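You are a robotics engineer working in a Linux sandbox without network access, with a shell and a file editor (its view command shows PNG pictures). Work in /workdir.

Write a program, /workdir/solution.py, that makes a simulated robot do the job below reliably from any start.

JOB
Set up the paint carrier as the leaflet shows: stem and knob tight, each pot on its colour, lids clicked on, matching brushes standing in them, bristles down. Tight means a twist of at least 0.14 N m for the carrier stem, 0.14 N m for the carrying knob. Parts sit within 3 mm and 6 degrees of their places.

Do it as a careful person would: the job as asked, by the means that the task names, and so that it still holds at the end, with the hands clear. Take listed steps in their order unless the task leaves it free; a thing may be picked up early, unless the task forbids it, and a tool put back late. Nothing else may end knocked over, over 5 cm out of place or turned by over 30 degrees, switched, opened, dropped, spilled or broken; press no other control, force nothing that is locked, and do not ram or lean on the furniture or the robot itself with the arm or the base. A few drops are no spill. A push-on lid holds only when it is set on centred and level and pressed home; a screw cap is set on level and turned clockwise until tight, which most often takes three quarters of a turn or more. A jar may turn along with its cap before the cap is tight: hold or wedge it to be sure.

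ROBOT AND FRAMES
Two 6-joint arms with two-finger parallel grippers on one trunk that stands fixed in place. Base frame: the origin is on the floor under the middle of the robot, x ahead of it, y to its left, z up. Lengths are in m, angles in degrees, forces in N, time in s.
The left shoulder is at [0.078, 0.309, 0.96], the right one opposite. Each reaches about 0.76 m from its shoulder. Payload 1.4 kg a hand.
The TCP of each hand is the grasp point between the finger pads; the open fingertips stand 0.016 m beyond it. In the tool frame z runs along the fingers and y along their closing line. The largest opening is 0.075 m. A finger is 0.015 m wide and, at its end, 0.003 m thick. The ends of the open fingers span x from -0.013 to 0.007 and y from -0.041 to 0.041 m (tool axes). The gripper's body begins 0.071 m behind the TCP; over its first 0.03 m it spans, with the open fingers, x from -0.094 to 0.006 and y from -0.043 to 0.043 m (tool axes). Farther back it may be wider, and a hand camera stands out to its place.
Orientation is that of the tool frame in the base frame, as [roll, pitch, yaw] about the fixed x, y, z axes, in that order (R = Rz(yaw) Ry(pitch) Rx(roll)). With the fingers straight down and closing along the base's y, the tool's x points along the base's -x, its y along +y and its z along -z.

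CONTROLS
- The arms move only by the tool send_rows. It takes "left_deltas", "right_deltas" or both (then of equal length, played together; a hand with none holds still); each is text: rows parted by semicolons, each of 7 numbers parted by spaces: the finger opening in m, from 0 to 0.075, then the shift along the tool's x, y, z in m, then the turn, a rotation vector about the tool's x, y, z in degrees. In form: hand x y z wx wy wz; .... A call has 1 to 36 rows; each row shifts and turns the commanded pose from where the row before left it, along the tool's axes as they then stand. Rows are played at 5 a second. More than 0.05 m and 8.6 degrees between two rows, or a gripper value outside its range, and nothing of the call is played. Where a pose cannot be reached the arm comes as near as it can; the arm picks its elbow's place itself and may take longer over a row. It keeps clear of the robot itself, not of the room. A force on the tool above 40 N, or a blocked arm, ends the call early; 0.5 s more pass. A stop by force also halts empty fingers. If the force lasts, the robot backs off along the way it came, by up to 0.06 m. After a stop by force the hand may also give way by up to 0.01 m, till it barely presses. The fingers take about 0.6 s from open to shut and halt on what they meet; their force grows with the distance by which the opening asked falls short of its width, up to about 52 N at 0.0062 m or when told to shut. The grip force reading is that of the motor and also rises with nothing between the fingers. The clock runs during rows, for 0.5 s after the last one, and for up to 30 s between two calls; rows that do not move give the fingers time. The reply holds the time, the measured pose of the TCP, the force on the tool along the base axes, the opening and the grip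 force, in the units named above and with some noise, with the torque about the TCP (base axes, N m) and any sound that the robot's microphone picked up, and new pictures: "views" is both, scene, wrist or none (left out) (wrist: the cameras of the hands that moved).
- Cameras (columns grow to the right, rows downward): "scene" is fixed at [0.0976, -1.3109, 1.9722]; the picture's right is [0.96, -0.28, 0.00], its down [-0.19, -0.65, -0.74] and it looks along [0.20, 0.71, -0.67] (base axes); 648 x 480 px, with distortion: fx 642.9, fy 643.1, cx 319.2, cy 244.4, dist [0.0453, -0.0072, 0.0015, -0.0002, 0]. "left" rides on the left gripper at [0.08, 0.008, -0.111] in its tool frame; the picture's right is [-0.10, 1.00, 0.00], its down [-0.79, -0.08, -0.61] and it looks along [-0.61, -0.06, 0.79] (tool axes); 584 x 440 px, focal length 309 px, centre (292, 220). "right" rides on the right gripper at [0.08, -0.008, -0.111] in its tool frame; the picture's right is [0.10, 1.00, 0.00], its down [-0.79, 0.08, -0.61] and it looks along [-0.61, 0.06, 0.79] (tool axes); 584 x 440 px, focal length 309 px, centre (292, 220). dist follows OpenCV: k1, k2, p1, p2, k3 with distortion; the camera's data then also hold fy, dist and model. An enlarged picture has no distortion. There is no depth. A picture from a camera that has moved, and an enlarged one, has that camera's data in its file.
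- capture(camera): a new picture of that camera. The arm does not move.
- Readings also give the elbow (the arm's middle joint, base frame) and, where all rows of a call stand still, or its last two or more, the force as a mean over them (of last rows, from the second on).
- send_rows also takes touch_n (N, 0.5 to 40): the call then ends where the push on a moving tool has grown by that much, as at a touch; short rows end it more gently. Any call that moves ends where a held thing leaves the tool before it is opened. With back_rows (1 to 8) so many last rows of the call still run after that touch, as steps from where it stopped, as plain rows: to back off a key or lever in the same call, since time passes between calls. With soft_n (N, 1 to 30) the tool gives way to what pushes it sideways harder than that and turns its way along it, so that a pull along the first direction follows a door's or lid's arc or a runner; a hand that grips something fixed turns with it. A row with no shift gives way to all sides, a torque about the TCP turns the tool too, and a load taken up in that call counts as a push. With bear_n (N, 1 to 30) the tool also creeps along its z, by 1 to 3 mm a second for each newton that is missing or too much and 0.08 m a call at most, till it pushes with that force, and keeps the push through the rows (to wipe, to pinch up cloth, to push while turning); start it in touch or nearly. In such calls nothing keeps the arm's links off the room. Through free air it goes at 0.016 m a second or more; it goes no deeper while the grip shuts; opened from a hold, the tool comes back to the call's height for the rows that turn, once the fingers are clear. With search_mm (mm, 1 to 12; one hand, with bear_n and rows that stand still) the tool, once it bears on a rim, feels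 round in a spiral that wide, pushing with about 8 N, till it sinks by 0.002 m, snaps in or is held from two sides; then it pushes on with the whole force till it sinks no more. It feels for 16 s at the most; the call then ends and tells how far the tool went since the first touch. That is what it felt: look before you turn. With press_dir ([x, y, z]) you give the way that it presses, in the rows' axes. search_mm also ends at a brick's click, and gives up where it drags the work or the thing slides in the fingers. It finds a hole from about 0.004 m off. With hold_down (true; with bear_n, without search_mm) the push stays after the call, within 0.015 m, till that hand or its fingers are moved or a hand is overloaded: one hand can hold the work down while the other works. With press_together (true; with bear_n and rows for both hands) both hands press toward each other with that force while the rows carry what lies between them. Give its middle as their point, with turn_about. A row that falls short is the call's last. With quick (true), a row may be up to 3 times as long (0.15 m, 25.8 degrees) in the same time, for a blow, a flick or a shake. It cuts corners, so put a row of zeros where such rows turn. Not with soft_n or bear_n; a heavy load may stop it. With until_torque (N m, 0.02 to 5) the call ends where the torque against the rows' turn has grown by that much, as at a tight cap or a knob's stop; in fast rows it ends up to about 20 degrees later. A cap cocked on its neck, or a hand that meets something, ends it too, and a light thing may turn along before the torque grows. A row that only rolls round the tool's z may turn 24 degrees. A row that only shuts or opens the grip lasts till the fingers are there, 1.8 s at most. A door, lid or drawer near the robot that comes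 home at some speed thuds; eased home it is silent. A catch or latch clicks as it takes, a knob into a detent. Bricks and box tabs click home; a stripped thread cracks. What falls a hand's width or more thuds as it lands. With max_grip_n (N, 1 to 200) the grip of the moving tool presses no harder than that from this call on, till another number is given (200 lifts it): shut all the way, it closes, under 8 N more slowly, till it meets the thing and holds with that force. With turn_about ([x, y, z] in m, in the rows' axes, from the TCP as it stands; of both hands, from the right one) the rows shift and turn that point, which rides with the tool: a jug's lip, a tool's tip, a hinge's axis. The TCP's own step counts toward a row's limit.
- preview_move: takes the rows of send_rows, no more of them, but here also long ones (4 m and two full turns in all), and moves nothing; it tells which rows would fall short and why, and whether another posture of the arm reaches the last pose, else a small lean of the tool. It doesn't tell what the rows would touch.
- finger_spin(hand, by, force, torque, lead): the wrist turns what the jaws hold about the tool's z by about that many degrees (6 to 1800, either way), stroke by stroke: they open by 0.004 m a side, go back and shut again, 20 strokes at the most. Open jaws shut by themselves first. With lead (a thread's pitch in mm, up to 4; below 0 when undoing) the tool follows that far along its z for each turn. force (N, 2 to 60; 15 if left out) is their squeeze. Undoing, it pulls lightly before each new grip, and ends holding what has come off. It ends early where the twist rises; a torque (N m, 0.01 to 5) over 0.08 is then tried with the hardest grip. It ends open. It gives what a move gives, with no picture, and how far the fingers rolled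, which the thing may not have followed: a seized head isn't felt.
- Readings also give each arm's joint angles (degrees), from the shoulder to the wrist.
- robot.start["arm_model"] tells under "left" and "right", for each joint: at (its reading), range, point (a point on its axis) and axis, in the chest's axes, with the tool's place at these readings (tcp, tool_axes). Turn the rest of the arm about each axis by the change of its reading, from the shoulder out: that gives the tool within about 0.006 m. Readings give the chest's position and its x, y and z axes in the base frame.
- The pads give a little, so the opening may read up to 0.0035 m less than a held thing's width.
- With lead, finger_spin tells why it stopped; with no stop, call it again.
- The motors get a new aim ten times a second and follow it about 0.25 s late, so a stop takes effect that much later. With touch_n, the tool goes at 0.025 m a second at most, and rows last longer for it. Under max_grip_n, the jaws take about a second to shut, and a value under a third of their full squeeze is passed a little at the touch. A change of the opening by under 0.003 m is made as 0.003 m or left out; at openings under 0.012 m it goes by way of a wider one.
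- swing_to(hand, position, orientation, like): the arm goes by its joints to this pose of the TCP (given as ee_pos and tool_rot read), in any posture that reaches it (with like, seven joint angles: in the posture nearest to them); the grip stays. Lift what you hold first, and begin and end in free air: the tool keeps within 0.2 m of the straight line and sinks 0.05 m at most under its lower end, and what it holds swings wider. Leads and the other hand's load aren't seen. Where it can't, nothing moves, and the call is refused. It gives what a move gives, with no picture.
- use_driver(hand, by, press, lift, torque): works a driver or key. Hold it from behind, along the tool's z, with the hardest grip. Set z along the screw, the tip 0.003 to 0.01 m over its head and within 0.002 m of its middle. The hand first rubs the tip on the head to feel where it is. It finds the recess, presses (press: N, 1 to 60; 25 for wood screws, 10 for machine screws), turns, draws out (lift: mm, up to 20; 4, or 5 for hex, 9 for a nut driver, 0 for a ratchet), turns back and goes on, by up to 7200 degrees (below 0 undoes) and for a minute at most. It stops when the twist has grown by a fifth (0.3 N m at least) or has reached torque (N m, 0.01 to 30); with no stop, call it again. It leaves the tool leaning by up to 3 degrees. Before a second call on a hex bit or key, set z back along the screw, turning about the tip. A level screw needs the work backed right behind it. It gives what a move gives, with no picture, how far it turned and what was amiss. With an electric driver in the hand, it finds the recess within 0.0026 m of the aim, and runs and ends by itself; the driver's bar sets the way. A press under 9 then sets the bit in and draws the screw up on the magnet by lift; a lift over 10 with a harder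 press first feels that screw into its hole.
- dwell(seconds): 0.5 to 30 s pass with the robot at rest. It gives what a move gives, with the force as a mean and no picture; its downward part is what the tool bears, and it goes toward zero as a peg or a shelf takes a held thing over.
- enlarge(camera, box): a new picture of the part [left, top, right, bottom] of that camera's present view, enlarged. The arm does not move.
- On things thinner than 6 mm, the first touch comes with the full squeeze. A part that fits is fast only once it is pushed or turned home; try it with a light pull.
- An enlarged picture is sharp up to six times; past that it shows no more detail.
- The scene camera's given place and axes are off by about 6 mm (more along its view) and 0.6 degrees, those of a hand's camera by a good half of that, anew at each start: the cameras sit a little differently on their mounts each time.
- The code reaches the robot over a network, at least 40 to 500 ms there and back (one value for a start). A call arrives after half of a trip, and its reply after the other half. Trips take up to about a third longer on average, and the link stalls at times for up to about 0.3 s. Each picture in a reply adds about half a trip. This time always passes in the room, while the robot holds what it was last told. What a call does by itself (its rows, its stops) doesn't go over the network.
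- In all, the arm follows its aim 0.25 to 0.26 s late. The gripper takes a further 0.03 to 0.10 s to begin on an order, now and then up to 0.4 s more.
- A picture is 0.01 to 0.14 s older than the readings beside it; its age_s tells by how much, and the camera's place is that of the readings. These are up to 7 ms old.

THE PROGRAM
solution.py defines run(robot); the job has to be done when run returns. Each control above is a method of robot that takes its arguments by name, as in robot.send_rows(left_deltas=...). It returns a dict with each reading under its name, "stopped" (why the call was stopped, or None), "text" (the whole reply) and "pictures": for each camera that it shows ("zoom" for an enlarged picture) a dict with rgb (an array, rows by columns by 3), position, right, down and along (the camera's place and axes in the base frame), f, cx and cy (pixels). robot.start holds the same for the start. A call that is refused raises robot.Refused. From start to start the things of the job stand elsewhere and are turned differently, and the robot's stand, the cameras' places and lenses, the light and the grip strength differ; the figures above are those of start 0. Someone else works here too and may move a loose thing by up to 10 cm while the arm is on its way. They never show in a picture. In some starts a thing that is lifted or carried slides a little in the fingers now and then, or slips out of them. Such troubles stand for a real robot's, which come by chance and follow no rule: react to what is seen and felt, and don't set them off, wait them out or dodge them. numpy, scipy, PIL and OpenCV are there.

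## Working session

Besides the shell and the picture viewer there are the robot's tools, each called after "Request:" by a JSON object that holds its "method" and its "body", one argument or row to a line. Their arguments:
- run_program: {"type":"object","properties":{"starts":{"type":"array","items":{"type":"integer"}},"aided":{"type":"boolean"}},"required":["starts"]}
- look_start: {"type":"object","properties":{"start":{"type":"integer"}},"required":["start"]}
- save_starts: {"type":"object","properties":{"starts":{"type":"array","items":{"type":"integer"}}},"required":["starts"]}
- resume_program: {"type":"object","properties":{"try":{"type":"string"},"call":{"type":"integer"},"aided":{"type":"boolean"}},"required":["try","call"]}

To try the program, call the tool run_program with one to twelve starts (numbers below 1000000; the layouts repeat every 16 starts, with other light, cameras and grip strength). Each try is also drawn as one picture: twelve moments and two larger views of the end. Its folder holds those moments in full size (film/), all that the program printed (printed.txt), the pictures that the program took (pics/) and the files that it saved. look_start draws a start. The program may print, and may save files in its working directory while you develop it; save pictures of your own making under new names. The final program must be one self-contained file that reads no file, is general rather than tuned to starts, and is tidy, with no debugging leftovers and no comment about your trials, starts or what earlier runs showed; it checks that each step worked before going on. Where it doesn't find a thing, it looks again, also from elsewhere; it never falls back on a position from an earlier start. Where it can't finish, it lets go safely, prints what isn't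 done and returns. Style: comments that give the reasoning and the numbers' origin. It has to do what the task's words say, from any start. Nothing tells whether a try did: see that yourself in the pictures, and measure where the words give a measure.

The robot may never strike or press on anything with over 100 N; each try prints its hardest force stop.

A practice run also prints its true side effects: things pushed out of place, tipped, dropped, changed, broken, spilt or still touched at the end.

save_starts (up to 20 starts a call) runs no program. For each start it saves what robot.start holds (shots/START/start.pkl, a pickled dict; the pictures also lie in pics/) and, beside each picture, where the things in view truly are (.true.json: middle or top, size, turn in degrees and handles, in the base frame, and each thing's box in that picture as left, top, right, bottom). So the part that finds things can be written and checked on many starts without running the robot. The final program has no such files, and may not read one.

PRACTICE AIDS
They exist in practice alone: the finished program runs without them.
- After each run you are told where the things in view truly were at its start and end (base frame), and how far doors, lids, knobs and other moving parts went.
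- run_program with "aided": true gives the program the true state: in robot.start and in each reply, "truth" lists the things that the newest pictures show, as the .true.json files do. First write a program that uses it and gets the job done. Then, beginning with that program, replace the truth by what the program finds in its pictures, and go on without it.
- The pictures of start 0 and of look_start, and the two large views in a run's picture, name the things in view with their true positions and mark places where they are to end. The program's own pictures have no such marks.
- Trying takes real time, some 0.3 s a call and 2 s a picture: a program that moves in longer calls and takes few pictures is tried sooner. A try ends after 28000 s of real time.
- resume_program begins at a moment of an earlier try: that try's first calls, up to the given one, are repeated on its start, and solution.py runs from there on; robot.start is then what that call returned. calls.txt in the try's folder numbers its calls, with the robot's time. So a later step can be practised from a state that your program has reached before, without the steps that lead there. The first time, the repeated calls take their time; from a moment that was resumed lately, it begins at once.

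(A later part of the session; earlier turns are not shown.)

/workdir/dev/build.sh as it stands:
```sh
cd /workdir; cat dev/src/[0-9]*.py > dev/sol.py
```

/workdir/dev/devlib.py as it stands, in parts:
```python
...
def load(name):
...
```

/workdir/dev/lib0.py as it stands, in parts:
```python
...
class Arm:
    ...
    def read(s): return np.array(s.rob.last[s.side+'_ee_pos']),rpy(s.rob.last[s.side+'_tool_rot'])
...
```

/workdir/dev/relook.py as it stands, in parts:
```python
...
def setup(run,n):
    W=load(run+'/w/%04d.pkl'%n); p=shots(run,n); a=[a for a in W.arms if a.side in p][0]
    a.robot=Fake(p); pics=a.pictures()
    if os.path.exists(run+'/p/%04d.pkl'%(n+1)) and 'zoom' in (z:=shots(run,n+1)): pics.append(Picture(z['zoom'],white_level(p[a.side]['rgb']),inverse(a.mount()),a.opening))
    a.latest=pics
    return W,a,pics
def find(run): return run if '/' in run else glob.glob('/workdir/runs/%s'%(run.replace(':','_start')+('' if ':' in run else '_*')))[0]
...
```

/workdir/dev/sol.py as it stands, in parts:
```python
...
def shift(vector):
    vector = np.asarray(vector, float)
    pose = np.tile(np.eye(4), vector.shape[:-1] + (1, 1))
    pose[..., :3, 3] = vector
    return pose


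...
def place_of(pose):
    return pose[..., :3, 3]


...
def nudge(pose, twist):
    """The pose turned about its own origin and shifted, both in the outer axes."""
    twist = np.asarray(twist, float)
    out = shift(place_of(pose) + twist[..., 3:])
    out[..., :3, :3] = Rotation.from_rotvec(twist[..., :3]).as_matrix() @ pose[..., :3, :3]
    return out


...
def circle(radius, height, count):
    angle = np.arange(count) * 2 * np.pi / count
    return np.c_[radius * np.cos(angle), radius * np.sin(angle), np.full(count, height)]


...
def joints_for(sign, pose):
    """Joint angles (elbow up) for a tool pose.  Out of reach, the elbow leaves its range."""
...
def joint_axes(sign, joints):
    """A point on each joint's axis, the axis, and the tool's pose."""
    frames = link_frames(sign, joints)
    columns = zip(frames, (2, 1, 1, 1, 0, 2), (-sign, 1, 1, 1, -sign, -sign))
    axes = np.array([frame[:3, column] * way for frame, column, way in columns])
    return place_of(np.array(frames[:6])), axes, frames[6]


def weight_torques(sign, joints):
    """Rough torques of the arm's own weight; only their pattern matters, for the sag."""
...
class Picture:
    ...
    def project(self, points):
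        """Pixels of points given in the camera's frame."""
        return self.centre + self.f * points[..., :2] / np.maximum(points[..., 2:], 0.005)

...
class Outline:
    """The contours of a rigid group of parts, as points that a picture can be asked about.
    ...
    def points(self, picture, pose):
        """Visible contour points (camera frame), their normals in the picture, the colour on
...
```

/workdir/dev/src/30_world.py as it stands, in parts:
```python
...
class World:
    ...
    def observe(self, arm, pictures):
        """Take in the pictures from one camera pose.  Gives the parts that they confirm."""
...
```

```bash
cd /workdir; cat dev/src/85*.py dev/src/90*.py; cat dev/sub.py dev/relook.py dev/cmp.py dev/tru.py; ls runs
```

```text
# ======================================================================================
# Turning about the carrier's axis.  finger_spin needs an upright tool, which seldom reaches
# the base, so the whole arm swings a leaning hand round the axis, stroke by stroke.
# ======================================================================================

# The pads slip on a part at about 0.7 x squeeze x radius.  This much of squeeze x radius lets
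# them slip at three times the twist that the job asks for, so a thread cannot be forced.
CLUTCH = 0.6
# The 0.14 N m of the job, and 0.05 for the scatter of the reading from stroke to stroke.
TIGHT = 0.19
PITCH = 1.1 * MM


class Swing:
    """The widest clockwise stroke that either arm can make with a hold on the stem or the
    knob: arm, grip, the yaw at which it begins, and its angle."""

    def __init__(self, world, part):
        self.world, self.part, self.turned, best = world, part, None, -np.inf
        handling = HANDLING[part.kind]
        for arm in world.arms:
            for grip, extra, costs in zip(handling.grips, handling.costs, Options(arm, part, self.axis()).round):
                for first in range(len(costs)):
                    run = costs[first - np.arange(17)]
                    count = np.argmin(np.r_[run < 6, False])
                    if count > 1 and count - run[:count].mean() - extra > best:
                        best = count - run[:count].mean() - extra
                        self.arm, self.grip = arm, grip
                        self.first, self.angle = first * 10 * DEG, (count - 1) * 10 * DEG
        if not np.isfinite(best):
            raise Setback(f"neither arm can turn the {part}")

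    def axis(self):
        return shift(place_of(self.world.pose_of(self.part)))

    def tool(self, turned=0.0):
        return self.axis() @ turn("z", self.first - turned) @ self.grip

    def take_hold(self, force):
        """Go to the stroke's beginning, look where the base is now, and grip."""
        arm = self.arm
        if self.turned is None:
            close_in(arm, self.part, self.tool)
        else:
            arm.follow(np.r_[[arm.aim], arm.joints_at(self.tool(np.linspace(self.turned, 0, 20)))], BRISK)
            if self.world.base not in arm.look() or length(place_of(self.tool()) - place_of(arm.tool())) > 0.015:
                raise Setback("the base is not seen where it was")
            arm.settle(self.tool(), 0.0015)
        trace("height", gauge(arm, self.part), self.part.pose[2, 3] / MM, heading(self.world.base.pose[:3, 0]) / DEG)
        squeeze(arm, self.part, force)

    def stroke(self, angle, pace, **options):
        """Turn the command clockwise about the axis, keeping whatever it leads the tool by."""
        command = self.arm.pose_at(self.arm.aim)
        axis = shift(place_of(command) + place_of(self.axis()) - place_of(self.tool()))
        poses = axis @ turn("z", -np.linspace(0, angle, 20)) @ inverse(axis) @ command
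        self.turned = angle
        self.arm.follow(self.arm.joints_at(poses), pace, **options)

    def let_go(self):
        self.arm.set_fingers(opening_for(self.part))


def screw_down(world, part):
    """Turn the stem or the knob till it is down on its seat and tight.

    The twist is read at the end of each stroke, always in the same posture, so the joints'
    friction is the same each time and the strokes that run free show how much it is."""
    swing, twists = Swing(world, part), []
    arm = swing.arm
    trace("swing", arm.side, swing.angle / DEG, 180 - tilt_of(swing.grip) / DEG)
    while len(twists) < 2 or min(twists[-2:]) < TIGHT + np.clip(min(twists), 0, 0.1):
        if len(twists) * swing.angle > 2 * np.pi * (HANDLING[part.kind].rest / PITCH + 3):
            raise Setback(f"the {part} does not come tight")
        swing.take_hold(CLUTCH / part.radius)
        # A light push starts the thread, follows it down, and keeps the base from turning along.
        swing.stroke(swing.angle, BRISK, bear_n=5, press_dir=downward(arm))
        twists.append(arm.torque[2])
        trace("stroke", arm.force, arm.torque, arm.opening, (place_of(arm.tool()) - place_of(swing.tool(swing.angle))) / MM)
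        swing.let_go()
        if twists[-1] > TIGHT:
            world.loosen(world.base, 0.002, 10 * DEG)
    part.fast = True
    arm.look()
    confirm(world, [part], arm)


def turn_carrier(world, angle):
    """Ease the carrier off the table by its knob and turn it, to bring wells within reach.
    It only ever turns clockwise, so any drag on the table tightens the threads."""
    swing = Swing(world, world.knob)
    arm, count = swing.arm, int(np.ceil(angle / swing.angle))
    for _ in range(count):
        swing.take_hold(40)
        # The carrier's 5 N sag the arm by about 3 mm.
        arm.glide(raised(arm.pose_at(arm.aim), 0.006), SLOW)
        before = arm.tool()
        swing.stroke(angle / count, STEADY)
        arm.glide(raised(arm.pose_at(arm.aim), -0.007), SLOW)
        swing.let_go()
        world.base.pose = world.base.pose @ turn("z", difference(arm.tool(), before)[2])
        world.loosen(world.base, 0.004, 4 * DEG)
        if world.base not in arm.look():
            raise Setback("the base is not seen as it was turned")


# ======================================================================================
# Deciding what to do next.  Costs are in the units of awkwardness().
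# ======================================================================================

# Each extra handling is another chance of a slip, so it has to save this much awkwardness.
TURN_COST, RELAY_COST = 3.0, 5.0
Move = collections.namedtuple("Move", "cost part arm grip well turn relay", defaults=(None, 0.0, None))


def costs_at(world, part, pose, headroom=0.03):
    """The cost of holding the part at a pose, by arm and by grip."""
    return np.array([Options(arm, part, pose, headroom=headroom).cost + HANDLING[part.kind].costs / 2
                     for arm in world.arms])


def seat_costs(world, part, wells, angle):
    """The cost of setting such a part in, by well, arm and grip, with the carrier turned by angle."""
    before = world.base.pose
    world.base.pose = before @ turn("z", -angle)
    costs = [costs_at(world, part, world.base.pose @ part.seat(well), HANDLING[part.kind].entry + HOVER)
             for well in wells]
    world.base.pose = before
    return np.array(costs) + (TURN_COST + angle / np.pi if angle else 0.0)


def cheapest(world, part, costs, **details):
    arm, grip = np.unravel_index(costs.argmin(), costs.shape)
    return Move(costs.min(), part, world.arms[arm], HANDLING[part.kind].grips[grip], **details)


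def next_move(world, parts):
    """The next move toward fitting these parts, which are of one kind: straight into a seat if
    that is easy, else after a turn of the carrier, or by way of a free place on the table."""
    sample = parts[0]
    taken = [part.well for part in world.fitted() if part.kind == sample.kind]
    wells = [None] if sample in (world.stem, world.knob) else [well for well in PAINTS if well not in taken]
    # Far wells come first, while nothing stands in front of them.
    wells.sort(key=lambda well: -(world.base.pose @ sample.seat(well))[0, 3])
    picks = np.array([costs_at(world, part, part.pose) for part in parts])
    mismatch = np.array([[np.inf if part.colour in PAINTS and part.colour != well else 0.0 for part in parts]
                         for well in wells])
    moves, all_seats = [], []
    for angle in np.arange(0, 360 if world.knob.fast else 1, 20) * DEG:
        all_seats.append(seat_costs(world, sample, wells, angle))
        costs = all_seats[-1][:, None] + picks + mismatch[..., None, None]
        # Any lid goes on any pot: share them out so that each arm keeps enough for its own side.
        for well, part in zip(*linear_sum_assignment(np.minimum(costs.min(axis=(2, 3)), 100))):
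            moves.append(cheapest(world, parts[part], costs[well, part], well=wells[well], turn=angle))
            if angle == 0 and moves[-1].cost < picks[part].min() + TURN_COST:
                return moves[-1]
    seats = np.min(all_seats, axis=0)
    if min(move.cost for move in moves) > picks[0].min() + RELAY_COST:
        seats = (seats + mismatch[:, 0, None, None]).min(axis=0)
        for place in free_places(world, sample):
            there = costs_at(world, sample, place)
            moves.append(cheapest(world, sample, picks[0] + there + (there + seats).min() + RELAY_COST, relay=place))
    best = min(moves, key=lambda move: move.cost)
    if not np.isfinite(best.cost):
        for part in parts:
            part.misses += 1
        raise Setback(f"no grip takes the {sample} from where it lies to its place")
    return best


def advance(world):
    """Do the next thing that the leaflet asks for."""
    if not world.surveyed:
        return survey(world)
    if world.base.state == "lost" or world.base.misses:
        search(world, world.base)
    for step in ([world.stem], [world.knob], world.pots, world.lids, world.brushes):
        for part in step:
            if part.state == "fitted" and not part.fast:
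                return (press_home if part.kind == "lid" else screw_down)(world, part)
        waiting = [part for part in step if part.state != "fitted"]
        if waiting:
            break
    else:
        confirm(world, world.fitted())
        world.inspected = True
        return
    for part in waiting:
        if part.state == "lost" or part.misses > 1:
            return search(world, part)
    move = next_move(world, waiting)
    trace("MOVE", "%.1f" % move.cost, str(move.part), move.arm.side, move.well, "lean", round(np.arctan2(move.grip[0, 2], -move.grip[2, 2]) / DEG), "turn", move.turn / DEG, None if move.relay is None else place_of(move.relay))
    if move.turn:
        turn_carrier(world, move.turn)
    elif move.relay is not None:
        pick_up(move.arm, move.part, move.grip)
        put_down(move.arm, move.relay)
    else:
        move.part.well = move.well
        pick_up(move.arm, move.part, move.grip)
        set_in(move.arm)


def free_hand(arm):
    """After a setback: put down what the hand still has, or note its loss, and get clear."""
    part = arm.holding
    if arm.grip == 0:
        arm.play(rest=5)
    if part is not None and arm.opening < min(2 * part.radius, part.height) / 2:
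        arm.world.lose(arm)
    if arm.holding is not None:
        rise(arm, 0.06)
        put_down(arm)
    elif arm.grip == 0:
        arm.set_fingers(arm.opening + 0.014)
    rise(arm, OVER_THE_KIT - arm.tool()[2, 3])


def attempt(action, argument):
    """False if the action ends in a setback."""
    try:
        action(argument)
    except Setback as setback:
        print(f"Setback: {setback}")
        trace("SETBACK", setback)
        return False
    return True


def work(world):
    """The job takes about 22 steps.  It is given up after 80, or after five setbacks in a row."""
    setbacks = 0
    for _ in range(80):
        setbacks = 0 if attempt(advance, world) else setbacks + 1
        for arm in world.arms if setbacks else []:
            attempt(free_hand, arm)
        if world.inspected or setbacks == 5:
            break
    for arm in world.arms:
        attempt(park, arm)
    undone = [str(part) for part in world.parts if part is not world.base and not part.fast]
    print("The carrier is set up." if world.inspected else "Not done: " + (", ".join(undone) or "the last check"))


def run(robot):
    world = World()
    world.arms = [Arm(robot, side, world) for side in ("right", "left")]
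    work(world)
def sub(p,*pairs):
    import glob
    p=glob.glob('/workdir/dev/src/'+p+'*')[0]; s=open(p).read()
    for a,b in zip(pairs[::2],pairs[1::2]):
        assert a in s,(p,a); s=s.replace(a,b)
    open(p,'w').write(s)
# usage: relook.py RUN n1 n2 ... : repeats the looks at these call numbers and draws them
import sys; sys.path.insert(0,'/workdir/dev')
from devlib import *
class Fake:
    def __init__(s,p): s.p=p
    def capture(s,camera): return {'pictures':s.p}
def setup(run,n):
    W=load(run+'/w/%04d.pkl'%n); p=shots(run,n); a=[a for a in W.arms if a.side in p][0]
    a.robot=Fake(p); pics=a.pictures()
    if os.path.exists(run+'/p/%04d.pkl'%(n+1)) and 'zoom' in (z:=shots(run,n+1)): pics.append(Picture(z['zoom'],white_level(p[a.side]['rgb']),inverse(a.mount()),a.opening))
    a.latest=pics
    return W,a,pics
def find(run): return run if '/' in run else glob.glob('/workdir/runs/%s'%(run.replace(':','_start')+('' if ':' in run else '_*')))[0]
if __name__=='__main__':
    ims=[]
    for arg in sys.argv[1:]:
        if ':' in arg or '/' in arg: run=find(arg); continue
        n=int(arg.rstrip('zblr')); W,a,pics=setup(run,n)
        seen=W.observe(a,pics); print(n,[str(p) for p in seen],'miss',[str(p) for p in W.parts if p.misses])
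        if 'r' in arg: W.parts=[]
        for pic in (pics if 'b' in arg else pics[-1:] if 'z' in arg else pics[:1]):
            im=draw(W,a,pic)
            if 'l' in arg: im=np.uint8([(0,0,220),(0,200,230),(0,150,0),(220,0,0),(160,0,120),(0,120,255),(100,150,190),(255,255,255),(230,190,150),(40,40,40)])[pic.label]
            c=np.zeros((440,584,3),np.uint8); k=min(440/im.shape[0],584/im.shape[1],1); im=cv2.resize(im,None,fx=k,fy=k); c[:im.shape[0],:im.shape[1]]=im; cv2.putText(c,arg,(5,18),0,.6,(0,0,255),2); ims.append(c)
    while len(ims)%3 and len(ims)>3: ims.append(ims[0]*0)
    cv2.imwrite('/workdir/dev/m.png',np.vstack([np.hstack(ims[i:i+3]) for i in range(0,len(ims),3)]))
# held part vs base: estimate against truth
import sys; sys.path.insert(0,'/workdir/dev')
from relook import *
import re
sol.trace=lambda *a:None
for arg in sys.argv[1:]:
    run=find(arg); log=pickle.load(open(run+'/log.pkl','rb')); L=open(run+'/notes.txt').read().split('\n')
    for l,nx in zip(L,L[1:]):
        if ' look ' in l and re.search('\] (line_up|in) ',nx):
            n=int(l.split()[3]); W,a,pics=setup(run,n); W.observe(a,pics); p=a.holding
            T=log[n][2]['truth']; b=[t for t in T if 'base' in t['name']][0]; m=p.middle(a.load_pose())+(.007*a.load_pose()[:3,2] if p.kind=='stem' else 0)
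            rel=m-place_of(W.base.pose); c=np.array(b['centre'])-.021*UP
            t=min(T,key=lambda t:length(t['centre']-c-rel))
            print(n,str(p),nx.split()[2],'est off',offset_from(a,W.seat_of(p))[0]/MM,'tilt %.1f'%(tilt_of(a.load_pose())/DEG),'| mid err',(rel-(t['centre']-c))/MM if p.kind in t['name'] else '-','true tilt',t['tilt'] if p.kind in t['name'] else '-','base yaw err %.1f'%(wrap(heading(W.base.pose[:3,0])-b['yaw']*DEG+np.pi/2)/DEG), 'base',(place_of(W.base.pose)+.74*UP-c)/MM)
import sys,pickle,glob
run=glob.glob('/workdir/runs/'+sys.argv[1].replace(':','_start'))[0]; log=pickle.load(open(run+'/log.pkl','rb'))
for n in range(int(sys.argv[2]),int(sys.argv[3])+1):
    c,k,r=log[n]
    if c!='send_rows': continue
    s='left' if 'left_deltas' in k else 'right'
    print(n,r[s+'_ee_pos'],r[s+'_opening'],r.get(s+'_mean force',r[s+'_contact_force']),[(t['centre'],t['tilt']) for t in r.get('truth',[]) if any(x in t['name'] for x in sys.argv[4:]) and t['centre'][2]>.757])
002_start12
003_start9
004_start15
004_start6
005_start15
006_start15
007_start15
007_start6
008_start6
009_start6
010_start6
011_start6
012_start6
013_start6
014_start6
015_start6
016_start6
017_start6
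018_start6
019_start0
019_start4
```

```bash
cd /workdir; sh dev/build.sh; python dev/cmp.py 019:4 019:0 2>&1 | cut -c1-200; grep -n "MOVE\|SETBACK\|held" runs/019_start4/notes.txt | cut -c1-200
```

```text
/workdir/dev/cmp.py:9: SyntaxWarning: invalid escape sequence '\]'
  if ' look ' in l and re.search('\] (line_up|in) ',nx):
133 stem line_up est off [ 1.3   0.34 16.13] tilt 0.4 | mid err [ 0.25 -0.03 -0.87] true tilt 0 base yaw err 0.2 base [3.17 0.11 0.  ]
139 stem line_up est off [-0.17  0.97 18.61] tilt 0.2 | mid err [ 0.68  0.1  -0.39] true tilt 1 base yaw err 0.2 base [3.17 0.15 0.  ]
147 stem line_up est off [-0.77  1.71 16.56] tilt 0.2 | mid err [ 0.35 -0.42 -0.44] true tilt 0 base yaw err 0.2 base [3.17 0.17 0.  ]
151 stem line_up est off [ 0.43  0.4  17.38] tilt 0.1 | mid err [ 0.43 -0.72 -0.62] true tilt 1 base yaw err 0.2 base [3.19 0.2  0.  ]
155 stem in est off [-0.01 -0.03  5.  ] tilt 0.6 | mid err [ 0.78 -0.53 -0.01] true tilt 1 base yaw err 0.2 base [3.2  0.21 0.  ]
233 knob line_up est off [ 1.34 -1.68 16.81] tilt 2.8 | mid err - true tilt - base yaw err 0.3 base [ 3.71 -0.04  0.  ]
239 knob line_up est off [ 1.73 -0.01 18.61] tilt 1.1 | mid err - true tilt - base yaw err 0.4 base [3.63 0.05 0.  ]
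243 knob line_up est off [ 0.13  0.62 17.79] tilt 1.6 | mid err - true tilt - base yaw err 0.4 base [3.61 0.1  0.  ]
247 knob in est off [-0.16  1.57  6.83] tilt 2.1 | mid err - true tilt - base yaw err 0.4 base [3.58 0.12 0.  ]
380 purple pot line_up est off [-0.13  0.19 19.46] tilt 0.2 | mid err [ 0.82 -0.04 -0.54] true tilt 1 base yaw err 0.0 base [4.18 0.27 0.  ]
384 purple pot in est off [ 0.05  0.68 -0.3 ] tilt 0.4 | mid err [ 0.81  0.46 -2.3 ] true tilt 1 base yaw err 0.0 base [4.18 0.27 0.  ]
410 blue pot line_up est off [ 0.04 -3.58 17.33] tilt 2.2 | mid err [  3.13 -11.24  -7.69] true tilt 1 base yaw err 0.1 base [4.19 0.31 0.  ]
418 blue pot line_up est off [ 1.47  1.6  21.12] tilt 0.5 | mid err [  3.41 -10.48  -6.88] true tilt 3 base yaw err 0.2 base [4.21 0.27 0.  ]
425 blue pot line_up est off [ 0.04 -0.33 18.72] tilt 0.4 | mid err [  4.27 -11.43  -8.28] true tilt 3 base yaw err 0.2 base [4.22 0.22 0.  ]
430 blue pot in est off [ 0.33 -3.23  7.74] tilt 1.6 | mid err [  4.89 -13.81  -9.27] true tilt 3 base yaw err 0.2 base [4.21 0.27 0.  ]
466 blue pot line_up est off [ 0.36  0.25 19.11] tilt 0.2 | mid err [ 0.68  0.3  -1.89] true tilt 1 base yaw err 0.3 base [ 7.13 -5.51  0.  ]
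470 blue pot in est off [ 0.65 -0.72 -1.3 ] tilt 0.3 | mid err [ 0.78 -0.51 -2.3 ] true tilt 2 base yaw err 0.3 base [ 7.08 -5.55  0.  ]
495 red pot line_up est off [ 0.1  -0.59 19.58] tilt 0.6 | mid err [ 0.   -1.03 -0.42] true tilt 1 base yaw err 0.3 base [ 7.08 -5.46  0.  ]
499 red pot in est off [ 0.74 -1.05 -0.55] tilt 1.6 | mid err [ 0.48 -1.02 -0.56] true tilt 1 base yaw err 0.3 base [ 7.06 -5.46  0.  ]
523 green pot line_up est off [ 0.96  1.41 18.87] tilt 0.3 | mid err [-1.06 -1.86 -1.13] true tilt 0 base yaw err 0.3 base [ 7.08 -5.44  0.  ]
531 green pot line_up est off [ 0.12  0.47 19.63] tilt 0.2 | mid err [-0.91 -1.74 -1.37] true tilt 1 base yaw err 0.3 base [ 7.08 -5.46  0.  ]
535 green pot in est off [-1.4  -1.31 -0.41] tilt 0.4 | mid err [-1.25 -2.35 -2.41] true tilt 1 base yaw err 0.3 base [ 7.04 -5.33  0.  ]
562 yellow pot line_up est off [ 0.83  0.01 19.54] tilt 0.9 | mid err [-0.37 -0.92  0.54] true tilt 1 base yaw err 0.3 base [ 7.08 -5.34  0.  ]
567 yellow pot line_up est off [ 0.14  0.51 19.69] tilt 0.4 | mid err [-0.16 -1.22  0.69] true tilt 1 base yaw err 0.3 base [ 7.09 -5.33  0.  ]
611 yellow pot line_up est off [-0.08 -0.31 19.98] tilt 0.9 | mid err [-0.08  0.06  0.98] true tilt 1 base yaw err 0.0 base [ 11.13 -10.1    0.  ]
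615 yellow pot in est off [ 1.23 -1.26 -0.42] tilt 4.3 | mid err [ 0.84 -2.49 -1.5 ] true tilt 0 base yaw err 0.1 base [11.04 -9.85  0.  ]
642 lid line_up est off [-1.57 -0.76 15.68] tilt 0.7 | mid err [ 0.42  1.44 -1.32] true tilt 1 base yaw err 0.3 base [10.75 -9.53  0.  ]
645 lid line_up est off [-0.63 -0.2  16.55] tilt 0.0 | mid err [ 1.28  0.95 -1.45] true tilt 1 base yaw err 0.3 base [10.7  -9.57  0.  ]
649 lid in est off [0.42 0.19 1.06] tilt 0.2 | mid err [ 1.3   1.34 -1.94] true tilt 0 base yaw err 0.3 base [10.67 -9.58  0.  ]
86 stem line_up est off [ 0.94  0.17 18.63] tilt 0.4 | mid err - true tilt - base yaw err 0.3 base [-12.13   7.16   0.  ]
88 stem line_up est off [ 0.73  0.15 18.89] tilt 0.1 | mid err - true tilt - base yaw err 0.3 base [-12.17   7.15   0.  ]
92 stem line_up est off [ 0.57  0.4  17.78] tilt 0.3 | mid err - true tilt - base yaw err 0.3 base [-12.21   7.1    0.  ]
97 stem in est off [ 7.63 -5.42 10.91] tilt 6.3 | mid err - true tilt - base yaw err 0.5 base [-13.32   7.09   0.  ]
118 stem line_up est off [ 2.39 -0.11 20.91] tilt 1.4 | mid err - true tilt - base yaw err 0.2 base [-12.51   7.79   0.  ]
123 stem line_up est off [-0.24  0.6  17.37] tilt 0.5 | mid err - true tilt - base yaw err 0.2 base [-12.49   7.84   0.  ]
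128 stem in est off [ 4.48 -3.78  2.29] tilt 1.3 | mid err - true tilt - base yaw err 0.2 base [-12.46   7.89   0.  ]
241 knob line_up est off [ 0.21 -1.84 18.  ] tilt 0.2 | mid err - true tilt - base yaw err 0.4 base [-11.3    3.62   0.  ]
249 knob line_up est off [ 0.61  0.68 20.26] tilt 0.6 | mid err - true tilt - base yaw err 0.4 base [-11.44   3.81   0.  ]
256 knob line_up est off [-0.44 -0.44 17.8 ] tilt 0.1 | mid err - true tilt - base yaw err 0.4 base [-11.51   3.9    0.  ]
260 knob in est off [-0.65  0.05  6.46] tilt 6.4 | mid err - true tilt - base yaw err 0.4 base [-11.46   4.82   0.  ]
55:[113 231s] MOVE 0.0 stem left None lean 10 turn 0.0 None
59:[125 249s] held [ 0.35  0.18 -0.29  1.03  0.42  0.01] 0.0267
111:[212 454s] MOVE 1.6 knob right None lean -25 turn 0.0 None
115:[223 471s] held [ 1.77 -3.15  1.04 -1.06 -1.45 -0.67] 0.0387
193:[358 814s] MOVE 0.7 purple pot left 4 lean 15 turn 0.0 None
197:[371 839s] held [ 0.2   0.31  1.13 -1.17  1.18 -0.23] 0.0465
208:[390 874s] MOVE 0.8 blue pot left 3 lean 15 turn 0.0 None
212:[400 891s] held [ 0.23  0.38  1.14 -1.43  0.92 -1.62] 0.0465
225:[432 960s] SETBACK the left hand has no room or reach for this grip on the blue pot
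232:[448 989s] MOVE 0.9 blue pot right 3 lean 0 turn 0.0 None
236:[459 1011s] held [ 0.19  0.08  0.09 -1.2  -0.52  1.29] 0.0471
246:[473 1033s] MOVE 0.7 red pot left 0 lean 45 turn 0.0 None
251:[487 1055s] held [-0.35  1.08  0.27  0.94  1.38 -2.29] 0.0472
261:[502 1078s] MOVE 0.9 green pot left 2 lean 15 turn 0.0 None
265:[514 1096s] held [-0.57  0.51 -1.64  0.13  1.04  0.02] 0.0465
277:[538 1133s] MOVE 0.6 yellow pot left 1 lean 45 turn 0.0 None
282:[552 1154s] held [-0.46  0.4   0.02 -0.36  0.75 -0.4 ] 0.0472
290:[571 1188s]    ! {'stopped': 'stopped in row 3 (left hand): it sank and bears again, or is held from two sides; the commanded pose is now the measured one', 'the left tool went since the first tou
293:[575 1188s] SETBACK the yellow pot is not seen in the fingers
297:[586 1211s] MOVE 0.7 yellow pot left 1 lean 45 turn 0.0 None
302:[601 1229s] held [ 0.55  1.27  0.07  0.73  0.58 -2.2 ] 0.0472
307:[614 1254s]    ! {'stopped': 'stopped in row 3 (left hand): it sank and bears again, or is held from two sides; the commanded pose is now the measured one', 'the left tool went since the first tou
312:[618 1257s] MOVE 1.6 lid right 4 lean 10 turn 0.0 None
317:[632 1281s] held [-0.12 -0.28 -0.21 -1.51 -0.25  1.05] 0.0533
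347:[683 1399s] SETBACK not seen in place: lid
391:[773 1609s] SETBACK the lid is nowhere to be seen
435:[863 1818s] SETBACK the lid is nowhere to be seen
479:[953 2027s] SETBACK the lid is nowhere to be seen
523:[1043 2236s] SETBACK the lid is nowhere to be seen
```

View /workdir/start0/pics/000_scene.png

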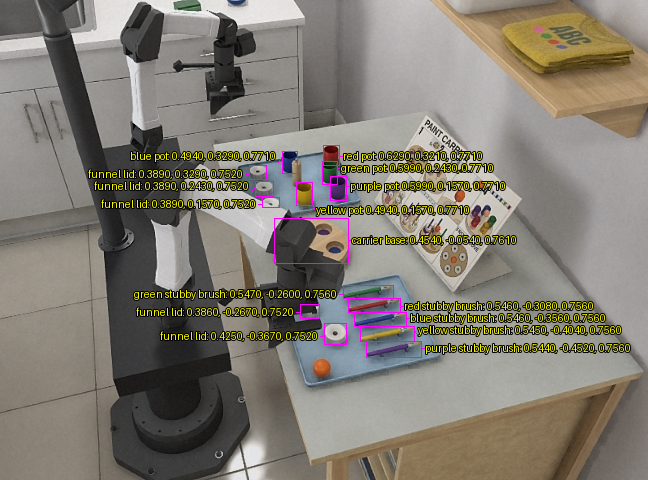

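```bash
cd /workdir; python dev/relook.py 019:4 151z 243z 531z 410z 645z 019:0 92z 2>&1 | cut -c1-100
```

```text
151 ['stem', 'base', 'lid', 'lid'] miss []
243 ['knob', 'base', 'lid'] miss []
531 ['green pot', 'base', 'lid'] miss []
410 ['blue pot', 'base', 'purple brush'] miss []
645 ['lid', 'base'] miss []
92 ['stem', 'base', 'lid', 'lid', 'green brush', 'red brush', 'blue brush'] miss []
```

View /workdir/dev/m.png

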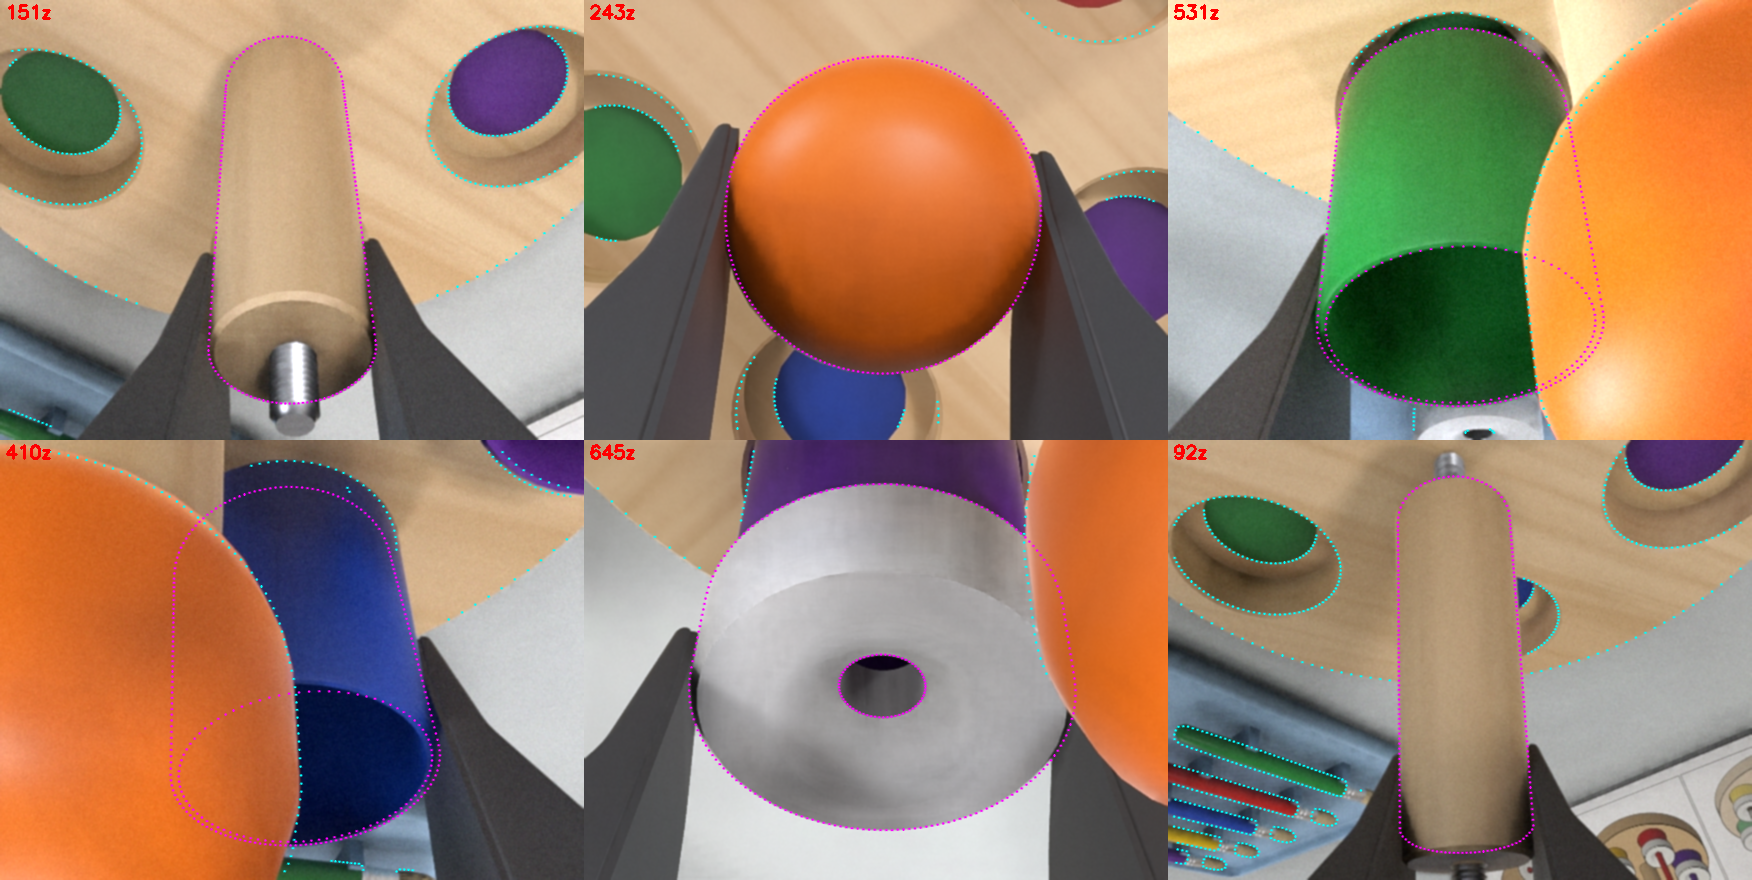

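```bash
cd /workdir; grep -B1 "held" runs/019_start4/notes.txt | grep look | cut -c1-40 | tr '\n' ' '; python - <<'E'
import sys; sys.path.insert(0,'/workdir/dev')
from relook import *
run=find('019:4'); ims=[]
for n in (551,458,486):
    W,a,pics=setup(run,n); W.observe(a,pics); p=pics[-1]; print(p.rgb.shape,p.f)
    im=(np.clip(p.rgb[...,::-1],0,1)**0.6*255).astype(np.uint8); im=cv2.resize(im,None,fx=1.6,fy=1.6,interpolation=cv2.INTER_CUBIC)
    o=Outline([(a.holding,np.eye(4))],[],True)
    for u in p.project(o.points(p,a.holding.pose)[0])[::3]: cv2.circle(im,(int((u[0]+.5)*1.6*16-8),int((u[1]+.5)*1.6*16-8)),14,(255,0,255),-1,cv2.LINE_AA,4)
    ims.append(im[:,170:-170])
cv2.imwrite('dev/m.png',np.hstack(ims))
E
```

```text
[125 249s] look 124 left 0.34 seen 6 bas [223 471s] look 222 right 0.23 seen 3    [371 839s] look 370 left 0.30 seen 4 bas [400 891s] look 399 left 0.26 seen 3     [459 1011s] look 458 right 0.27 seen 3   [487 1055s] look 486 left 0.20 seen 1    [514 1096s] look 513 left 0.21 seen 1    [552 1154s] look 551 left 0.21 seen 1    [601 1229s] look 600 left 0.35 seen 2 ba [632 1281s] look 631 right 0.27 seen 4   (440, 584, 3) 746.9
(440, 584, 3) 818.9
(440, 584, 3) 746.9
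```

View /workdir/dev/m.png

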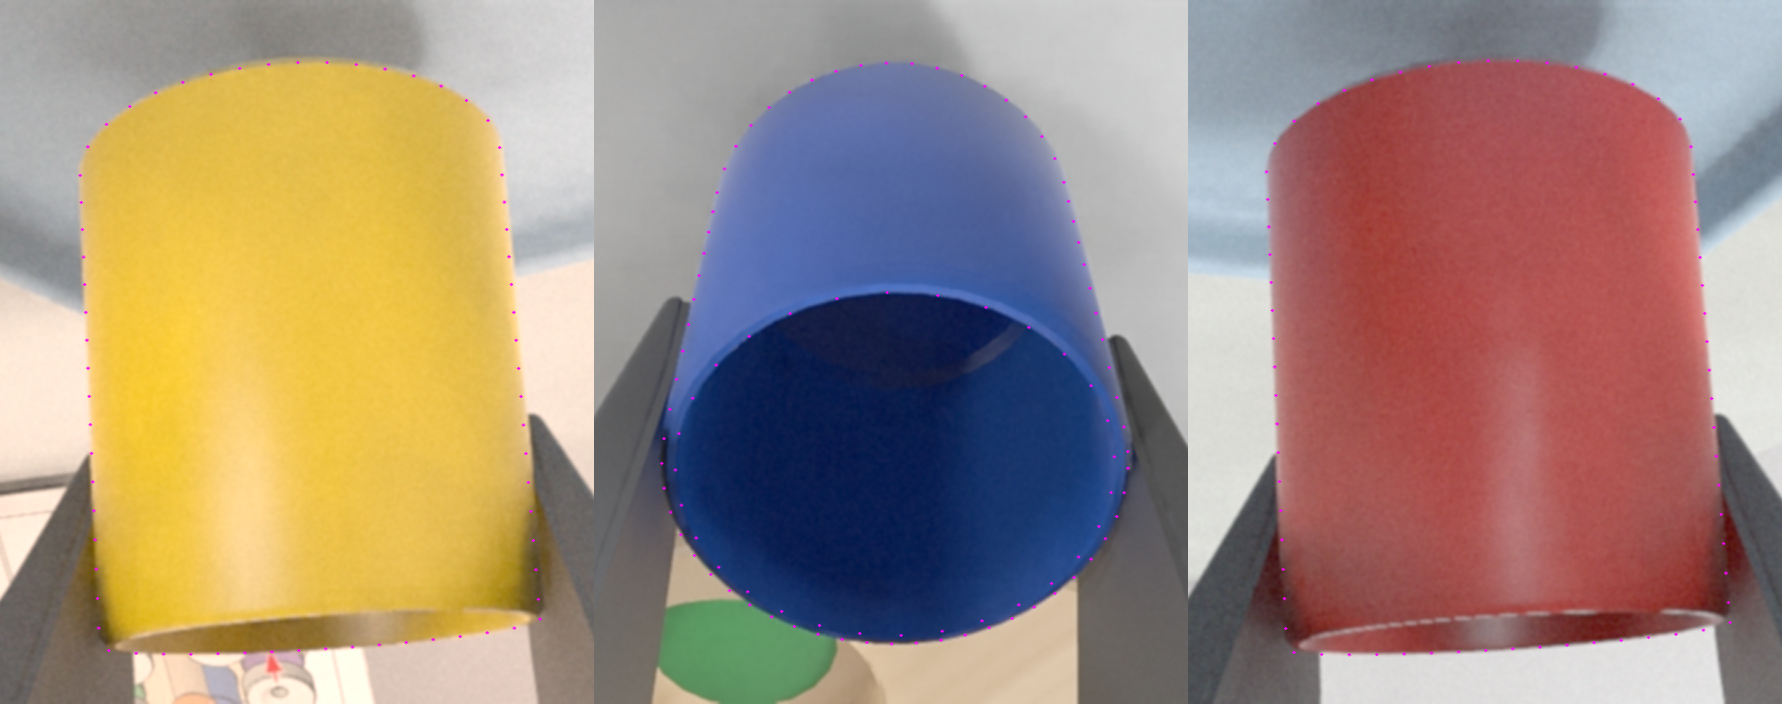

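```bash
cd /workdir; python - <<'E'
import sys; sys.path.insert(0,'/workdir/dev')
from relook import *
import json
seen=set()
for f in glob.glob('/workdir/shots/0/pics/*.true.json'):
    d=json.load(open(f))
    for t in (d if isinstance(d,list) else d.get('things',[])):
        k=t['name'].split()[-1]
        if k not in seen: seen.add(k); print(t['name'],t.get('size'))
ims=[]
for r,n in (('019:0',None),('019:4',222),('019:4',631)):
    run=find(r)
    if n is None:
        L=open(run+'/notes.txt').read().split('\n'); ns=[int(a.split()[3]) for a,b in zip(L,L[1:]) if '] held' in b]; print(ns); n=ns[-1]
    W,a,pics=setup(run,n); p=pics[-1]; print(p.rgb.shape,p.f)
    im=(np.clip(p.rgb[...,::-1],0,1)**0.6*255).astype(np.uint8); im=cv2.resize(im,None,fx=1.4,fy=1.4,interpolation=cv2.INTER_CUBIC)
    o=Outline([(a.holding,np.eye(4))],[],True)
    for col in ((255,255,0),(255,0,255)):
        for u in p.project(o.points(p,a.holding.pose)[0])[::3]: cv2.circle(im,(int((u[0]+.5)*1.4*16-8),int((u[1]+.5)*1.4*16-8)),14,col,-1,cv2.LINE_AA,4)
        W.observe(a,pics)
    ims.append(im[:,120:-120])
cv2.imwrite('dev/m.png',np.hstack(ims))
E
```

```text
carrier base [0.208, 0.208, 0.042]
red pot [0.048, 0.048, 0.054]
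red stubby brush [0.011, 0.011, 0.136]
funnel lid [0.055, 0.055, 0.016]
[78, 232]
(440, 584, 3) 977.9
(440, 584, 3) 1123.4
(440, 584, 3) 1037.6
```

View /workdir/dev/m.png

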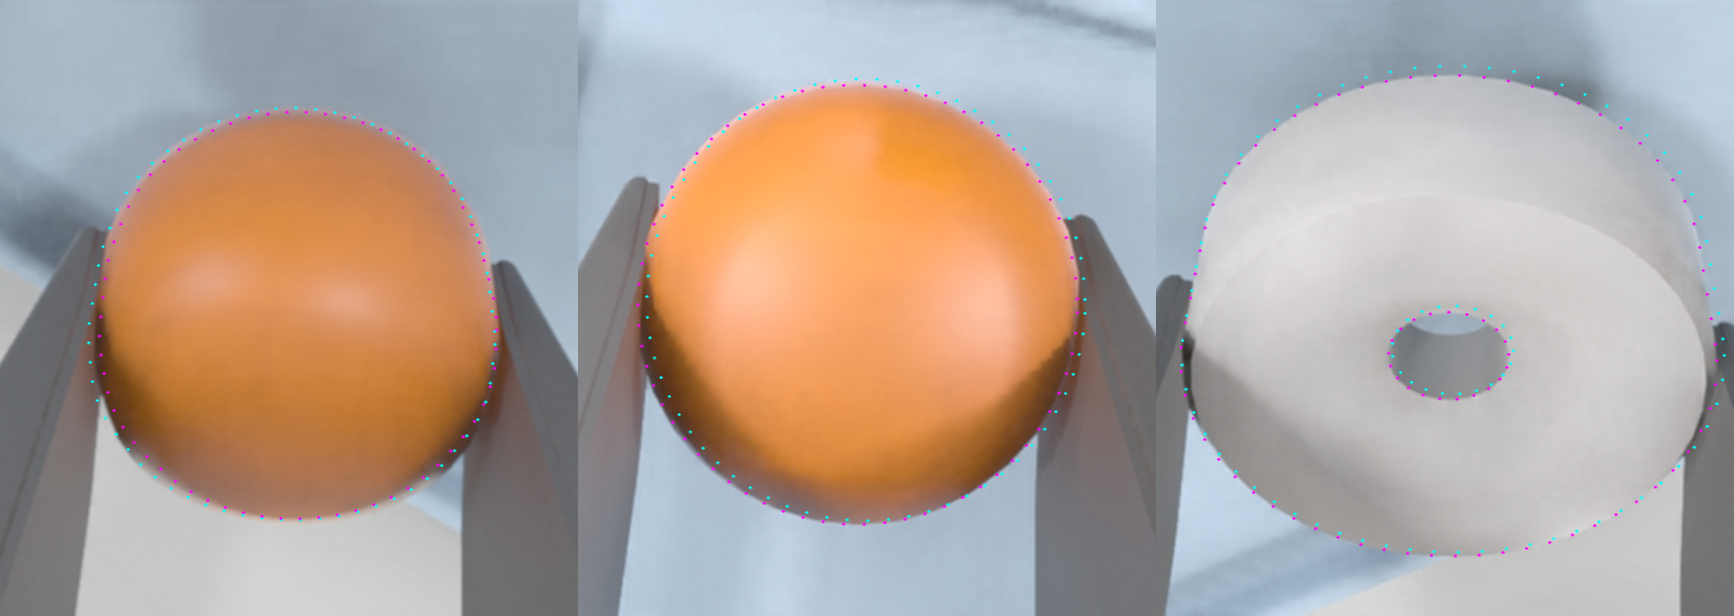

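```bash
cd /workdir; python - <<'E'
import sys; sys.path.insert(0,'/workdir/dev')
from relook import *
import json
Z=collections.defaultdict(set)
for f in glob.glob('/workdir/shots/*/pics/*.true.json'):
    d=json.load(open(f))
    for t in (d if isinstance(d,list) else d.get('things',[])):
        Z[t['name'].split()[-1]].add((t['centre'][2],tuple(t['size'])))
for k in Z: print(k,sorted(Z[k])[:5])
for r in ('019:4','019:0'):
  run=find(r); log=pickle.load(open(run+'/log.pkl','rb'))
  for side,sign in SIDES.items():
    def rd(r):
        T=shift(r[side+'_ee_pos']); T[:3,:3]=Rotation.from_euler('xyz',r[side+'_tool_rot'],degrees=True).as_matrix(); return T
    cmd=rd(log[0][2]); D=[];Tq=[]
    for n,(c,k,rep) in enumerate(log):
        if c=='send_rows' and side+'_deltas' in k:
            if 'bear_n' in k or rep['stopped']: break
            for row in k[side+'_deltas'].split(';'):
                v=np.array(row.split(),float); cmd=cmd@nudge(np.eye(4),np.r_[v[4:]*DEG,v[1:4]])
            q=joints_for(sign,rd(rep)); at,ax,T=joint_axes(sign,q)
            F=np.array(rep[side+'_contact_force']); M=np.array(rep[side+'_torque'])
            Tq.append(np.sum(ax*(np.cross(place_of(T)-at,F)+M),axis=1)); D.append(np.r_[q-joints_for(sign,cmd),weight_torques(sign,q)])
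    D=np.array(D);Tq=np.array(Tq); out=[]
    for j in range(6):
        A=np.c_[Tq[:,j],D[:,6+j],np.ones(len(D))]; x=np.linalg.lstsq(A,D[:,j],rcond=None)[0]
        out.append('kp %.0f (res %.2f of %.2f, tq %.2f)'%(1/x[0],np.std(D[:,j]-A@x)/DEG,np.std(D[:,j])/DEG,np.std(Tq[:,j])))
    print(r,side,len(D),*out,sep=' | ')
print([l[2]['text'] for l in log if 'bear_n' in l[1]][1][:1500])
E
```

```text
base [(0.761, (0.208, 0.208, 0.042))]
pot [(0.767, (0.048, 0.048, 0.054)), (0.771, (0.048, 0.048, 0.054))]
brush [(0.756, (0.011, 0.011, 0.136))]
lid [(0.752, (0.055, 0.055, 0.016))]
stem [(0.793, (0.028, 0.028, 0.098))]
019:4 | left | 96 | kp 5068 (res 0.17 of 0.17, tq 0.23) | kp 1632 (res 0.42 of 0.44, tq 0.72) | kp 304 (res 0.63 of 0.66, tq 0.81) | kp -252 (res 0.52 of 0.55, tq 0.62) | kp 194 (res 0.24 of 0.25, tq 0.09) | kp 123 (res 0.28 of 0.28, tq 0.06)
019:4 | right | 36 | kp -612 (res 0.20 of 0.20, tq 0.22) | kp -129 (res 0.27 of 0.31, tq 0.29) | kp 414 (res 0.50 of 0.52, tq 0.72) | kp -214 (res 0.35 of 0.38, tq 0.54) | kp 363 (res 0.16 of 0.19, tq 0.12) | kp 1537 (res 0.27 of 0.27, tq 0.06)
019:0 | left | 32 | kp -758 (res 0.10 of 0.10, tq 0.23) | kp 902 (res 0.33 of 0.33, tq 0.67) | kp 249 (res 0.49 of 0.54, tq 0.81) | kp -158 (res 0.38 of 0.42, tq 0.53) | kp 89 (res 0.21 of 0.23, tq 0.08) | kp 174 (res 0.29 of 0.29, tq 0.04)
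019:0 | right | 25 | kp -4565 (res 0.18 of 0.18, tq 0.19) | kp 348 (res 0.26 of 0.27, tq 0.35) | kp -549 (res 0.30 of 0.33, tq 0.77) | kp -834 (res 0.28 of 0.33, tq 0.59) | kp 508 (res 0.15 of 0.24, tq 0.08) | kp 153 (res 0.36 of 0.36, tq 0.09)
time: 188.5
left_ee_pos: [0.4559, -0.0689, 0.8603]
left_tool_rot: [-173.5, 43.4, 145.6]
left_contact_force: [-1.4, 0.9, 4.3]
left_mean force: [-0.89, 0.82, 5.86]
left_torque: [0.04, 0.03, 0.01]
left_opening: 0.027
left_grasp_force: 30.5
left_joint angles: [42.2, 36.8, 0.0, 92.1, 7.2, 88.8, 5.7]
left_elbow: [0.1919, 0.1799, 1.1708]
right_ee_pos: [0.2428, -0.5194, 0.9953]
right_tool_rot: [-177.8, 14.6, 137.7]
right_contact_force: [-1.9, 1.8, -0.9]
right_mean force: [-0.12, -0.09, -0.24]
right_torque: [-0.02, -0.01, -0.03]
right_opening: 0.0156
right_grasp_force: 0.1
right_joint angles: [-48.9, -1.2, 0.0, 101.5, 64.8, 90.5, -6.4]
right_elbow: [0.0699, -0.3111, 1.2241]
left joints allow a turn about the tool's z of: [120.0, -110.0]
the left tool went since the first touch: [0.0037, -0.0028, -0.0096]
chest position: [0.0, 0.0001, 0.96]
chest axes: [[1.0, 0.0, 0.0001], [0.0, 1.0, -0.0001], [-0.0001, 0.0001, 1.0]]
stopped in row 3 (left hand): it sank and bears again, or is held from two sides; the commanded pose is now the measured one
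```

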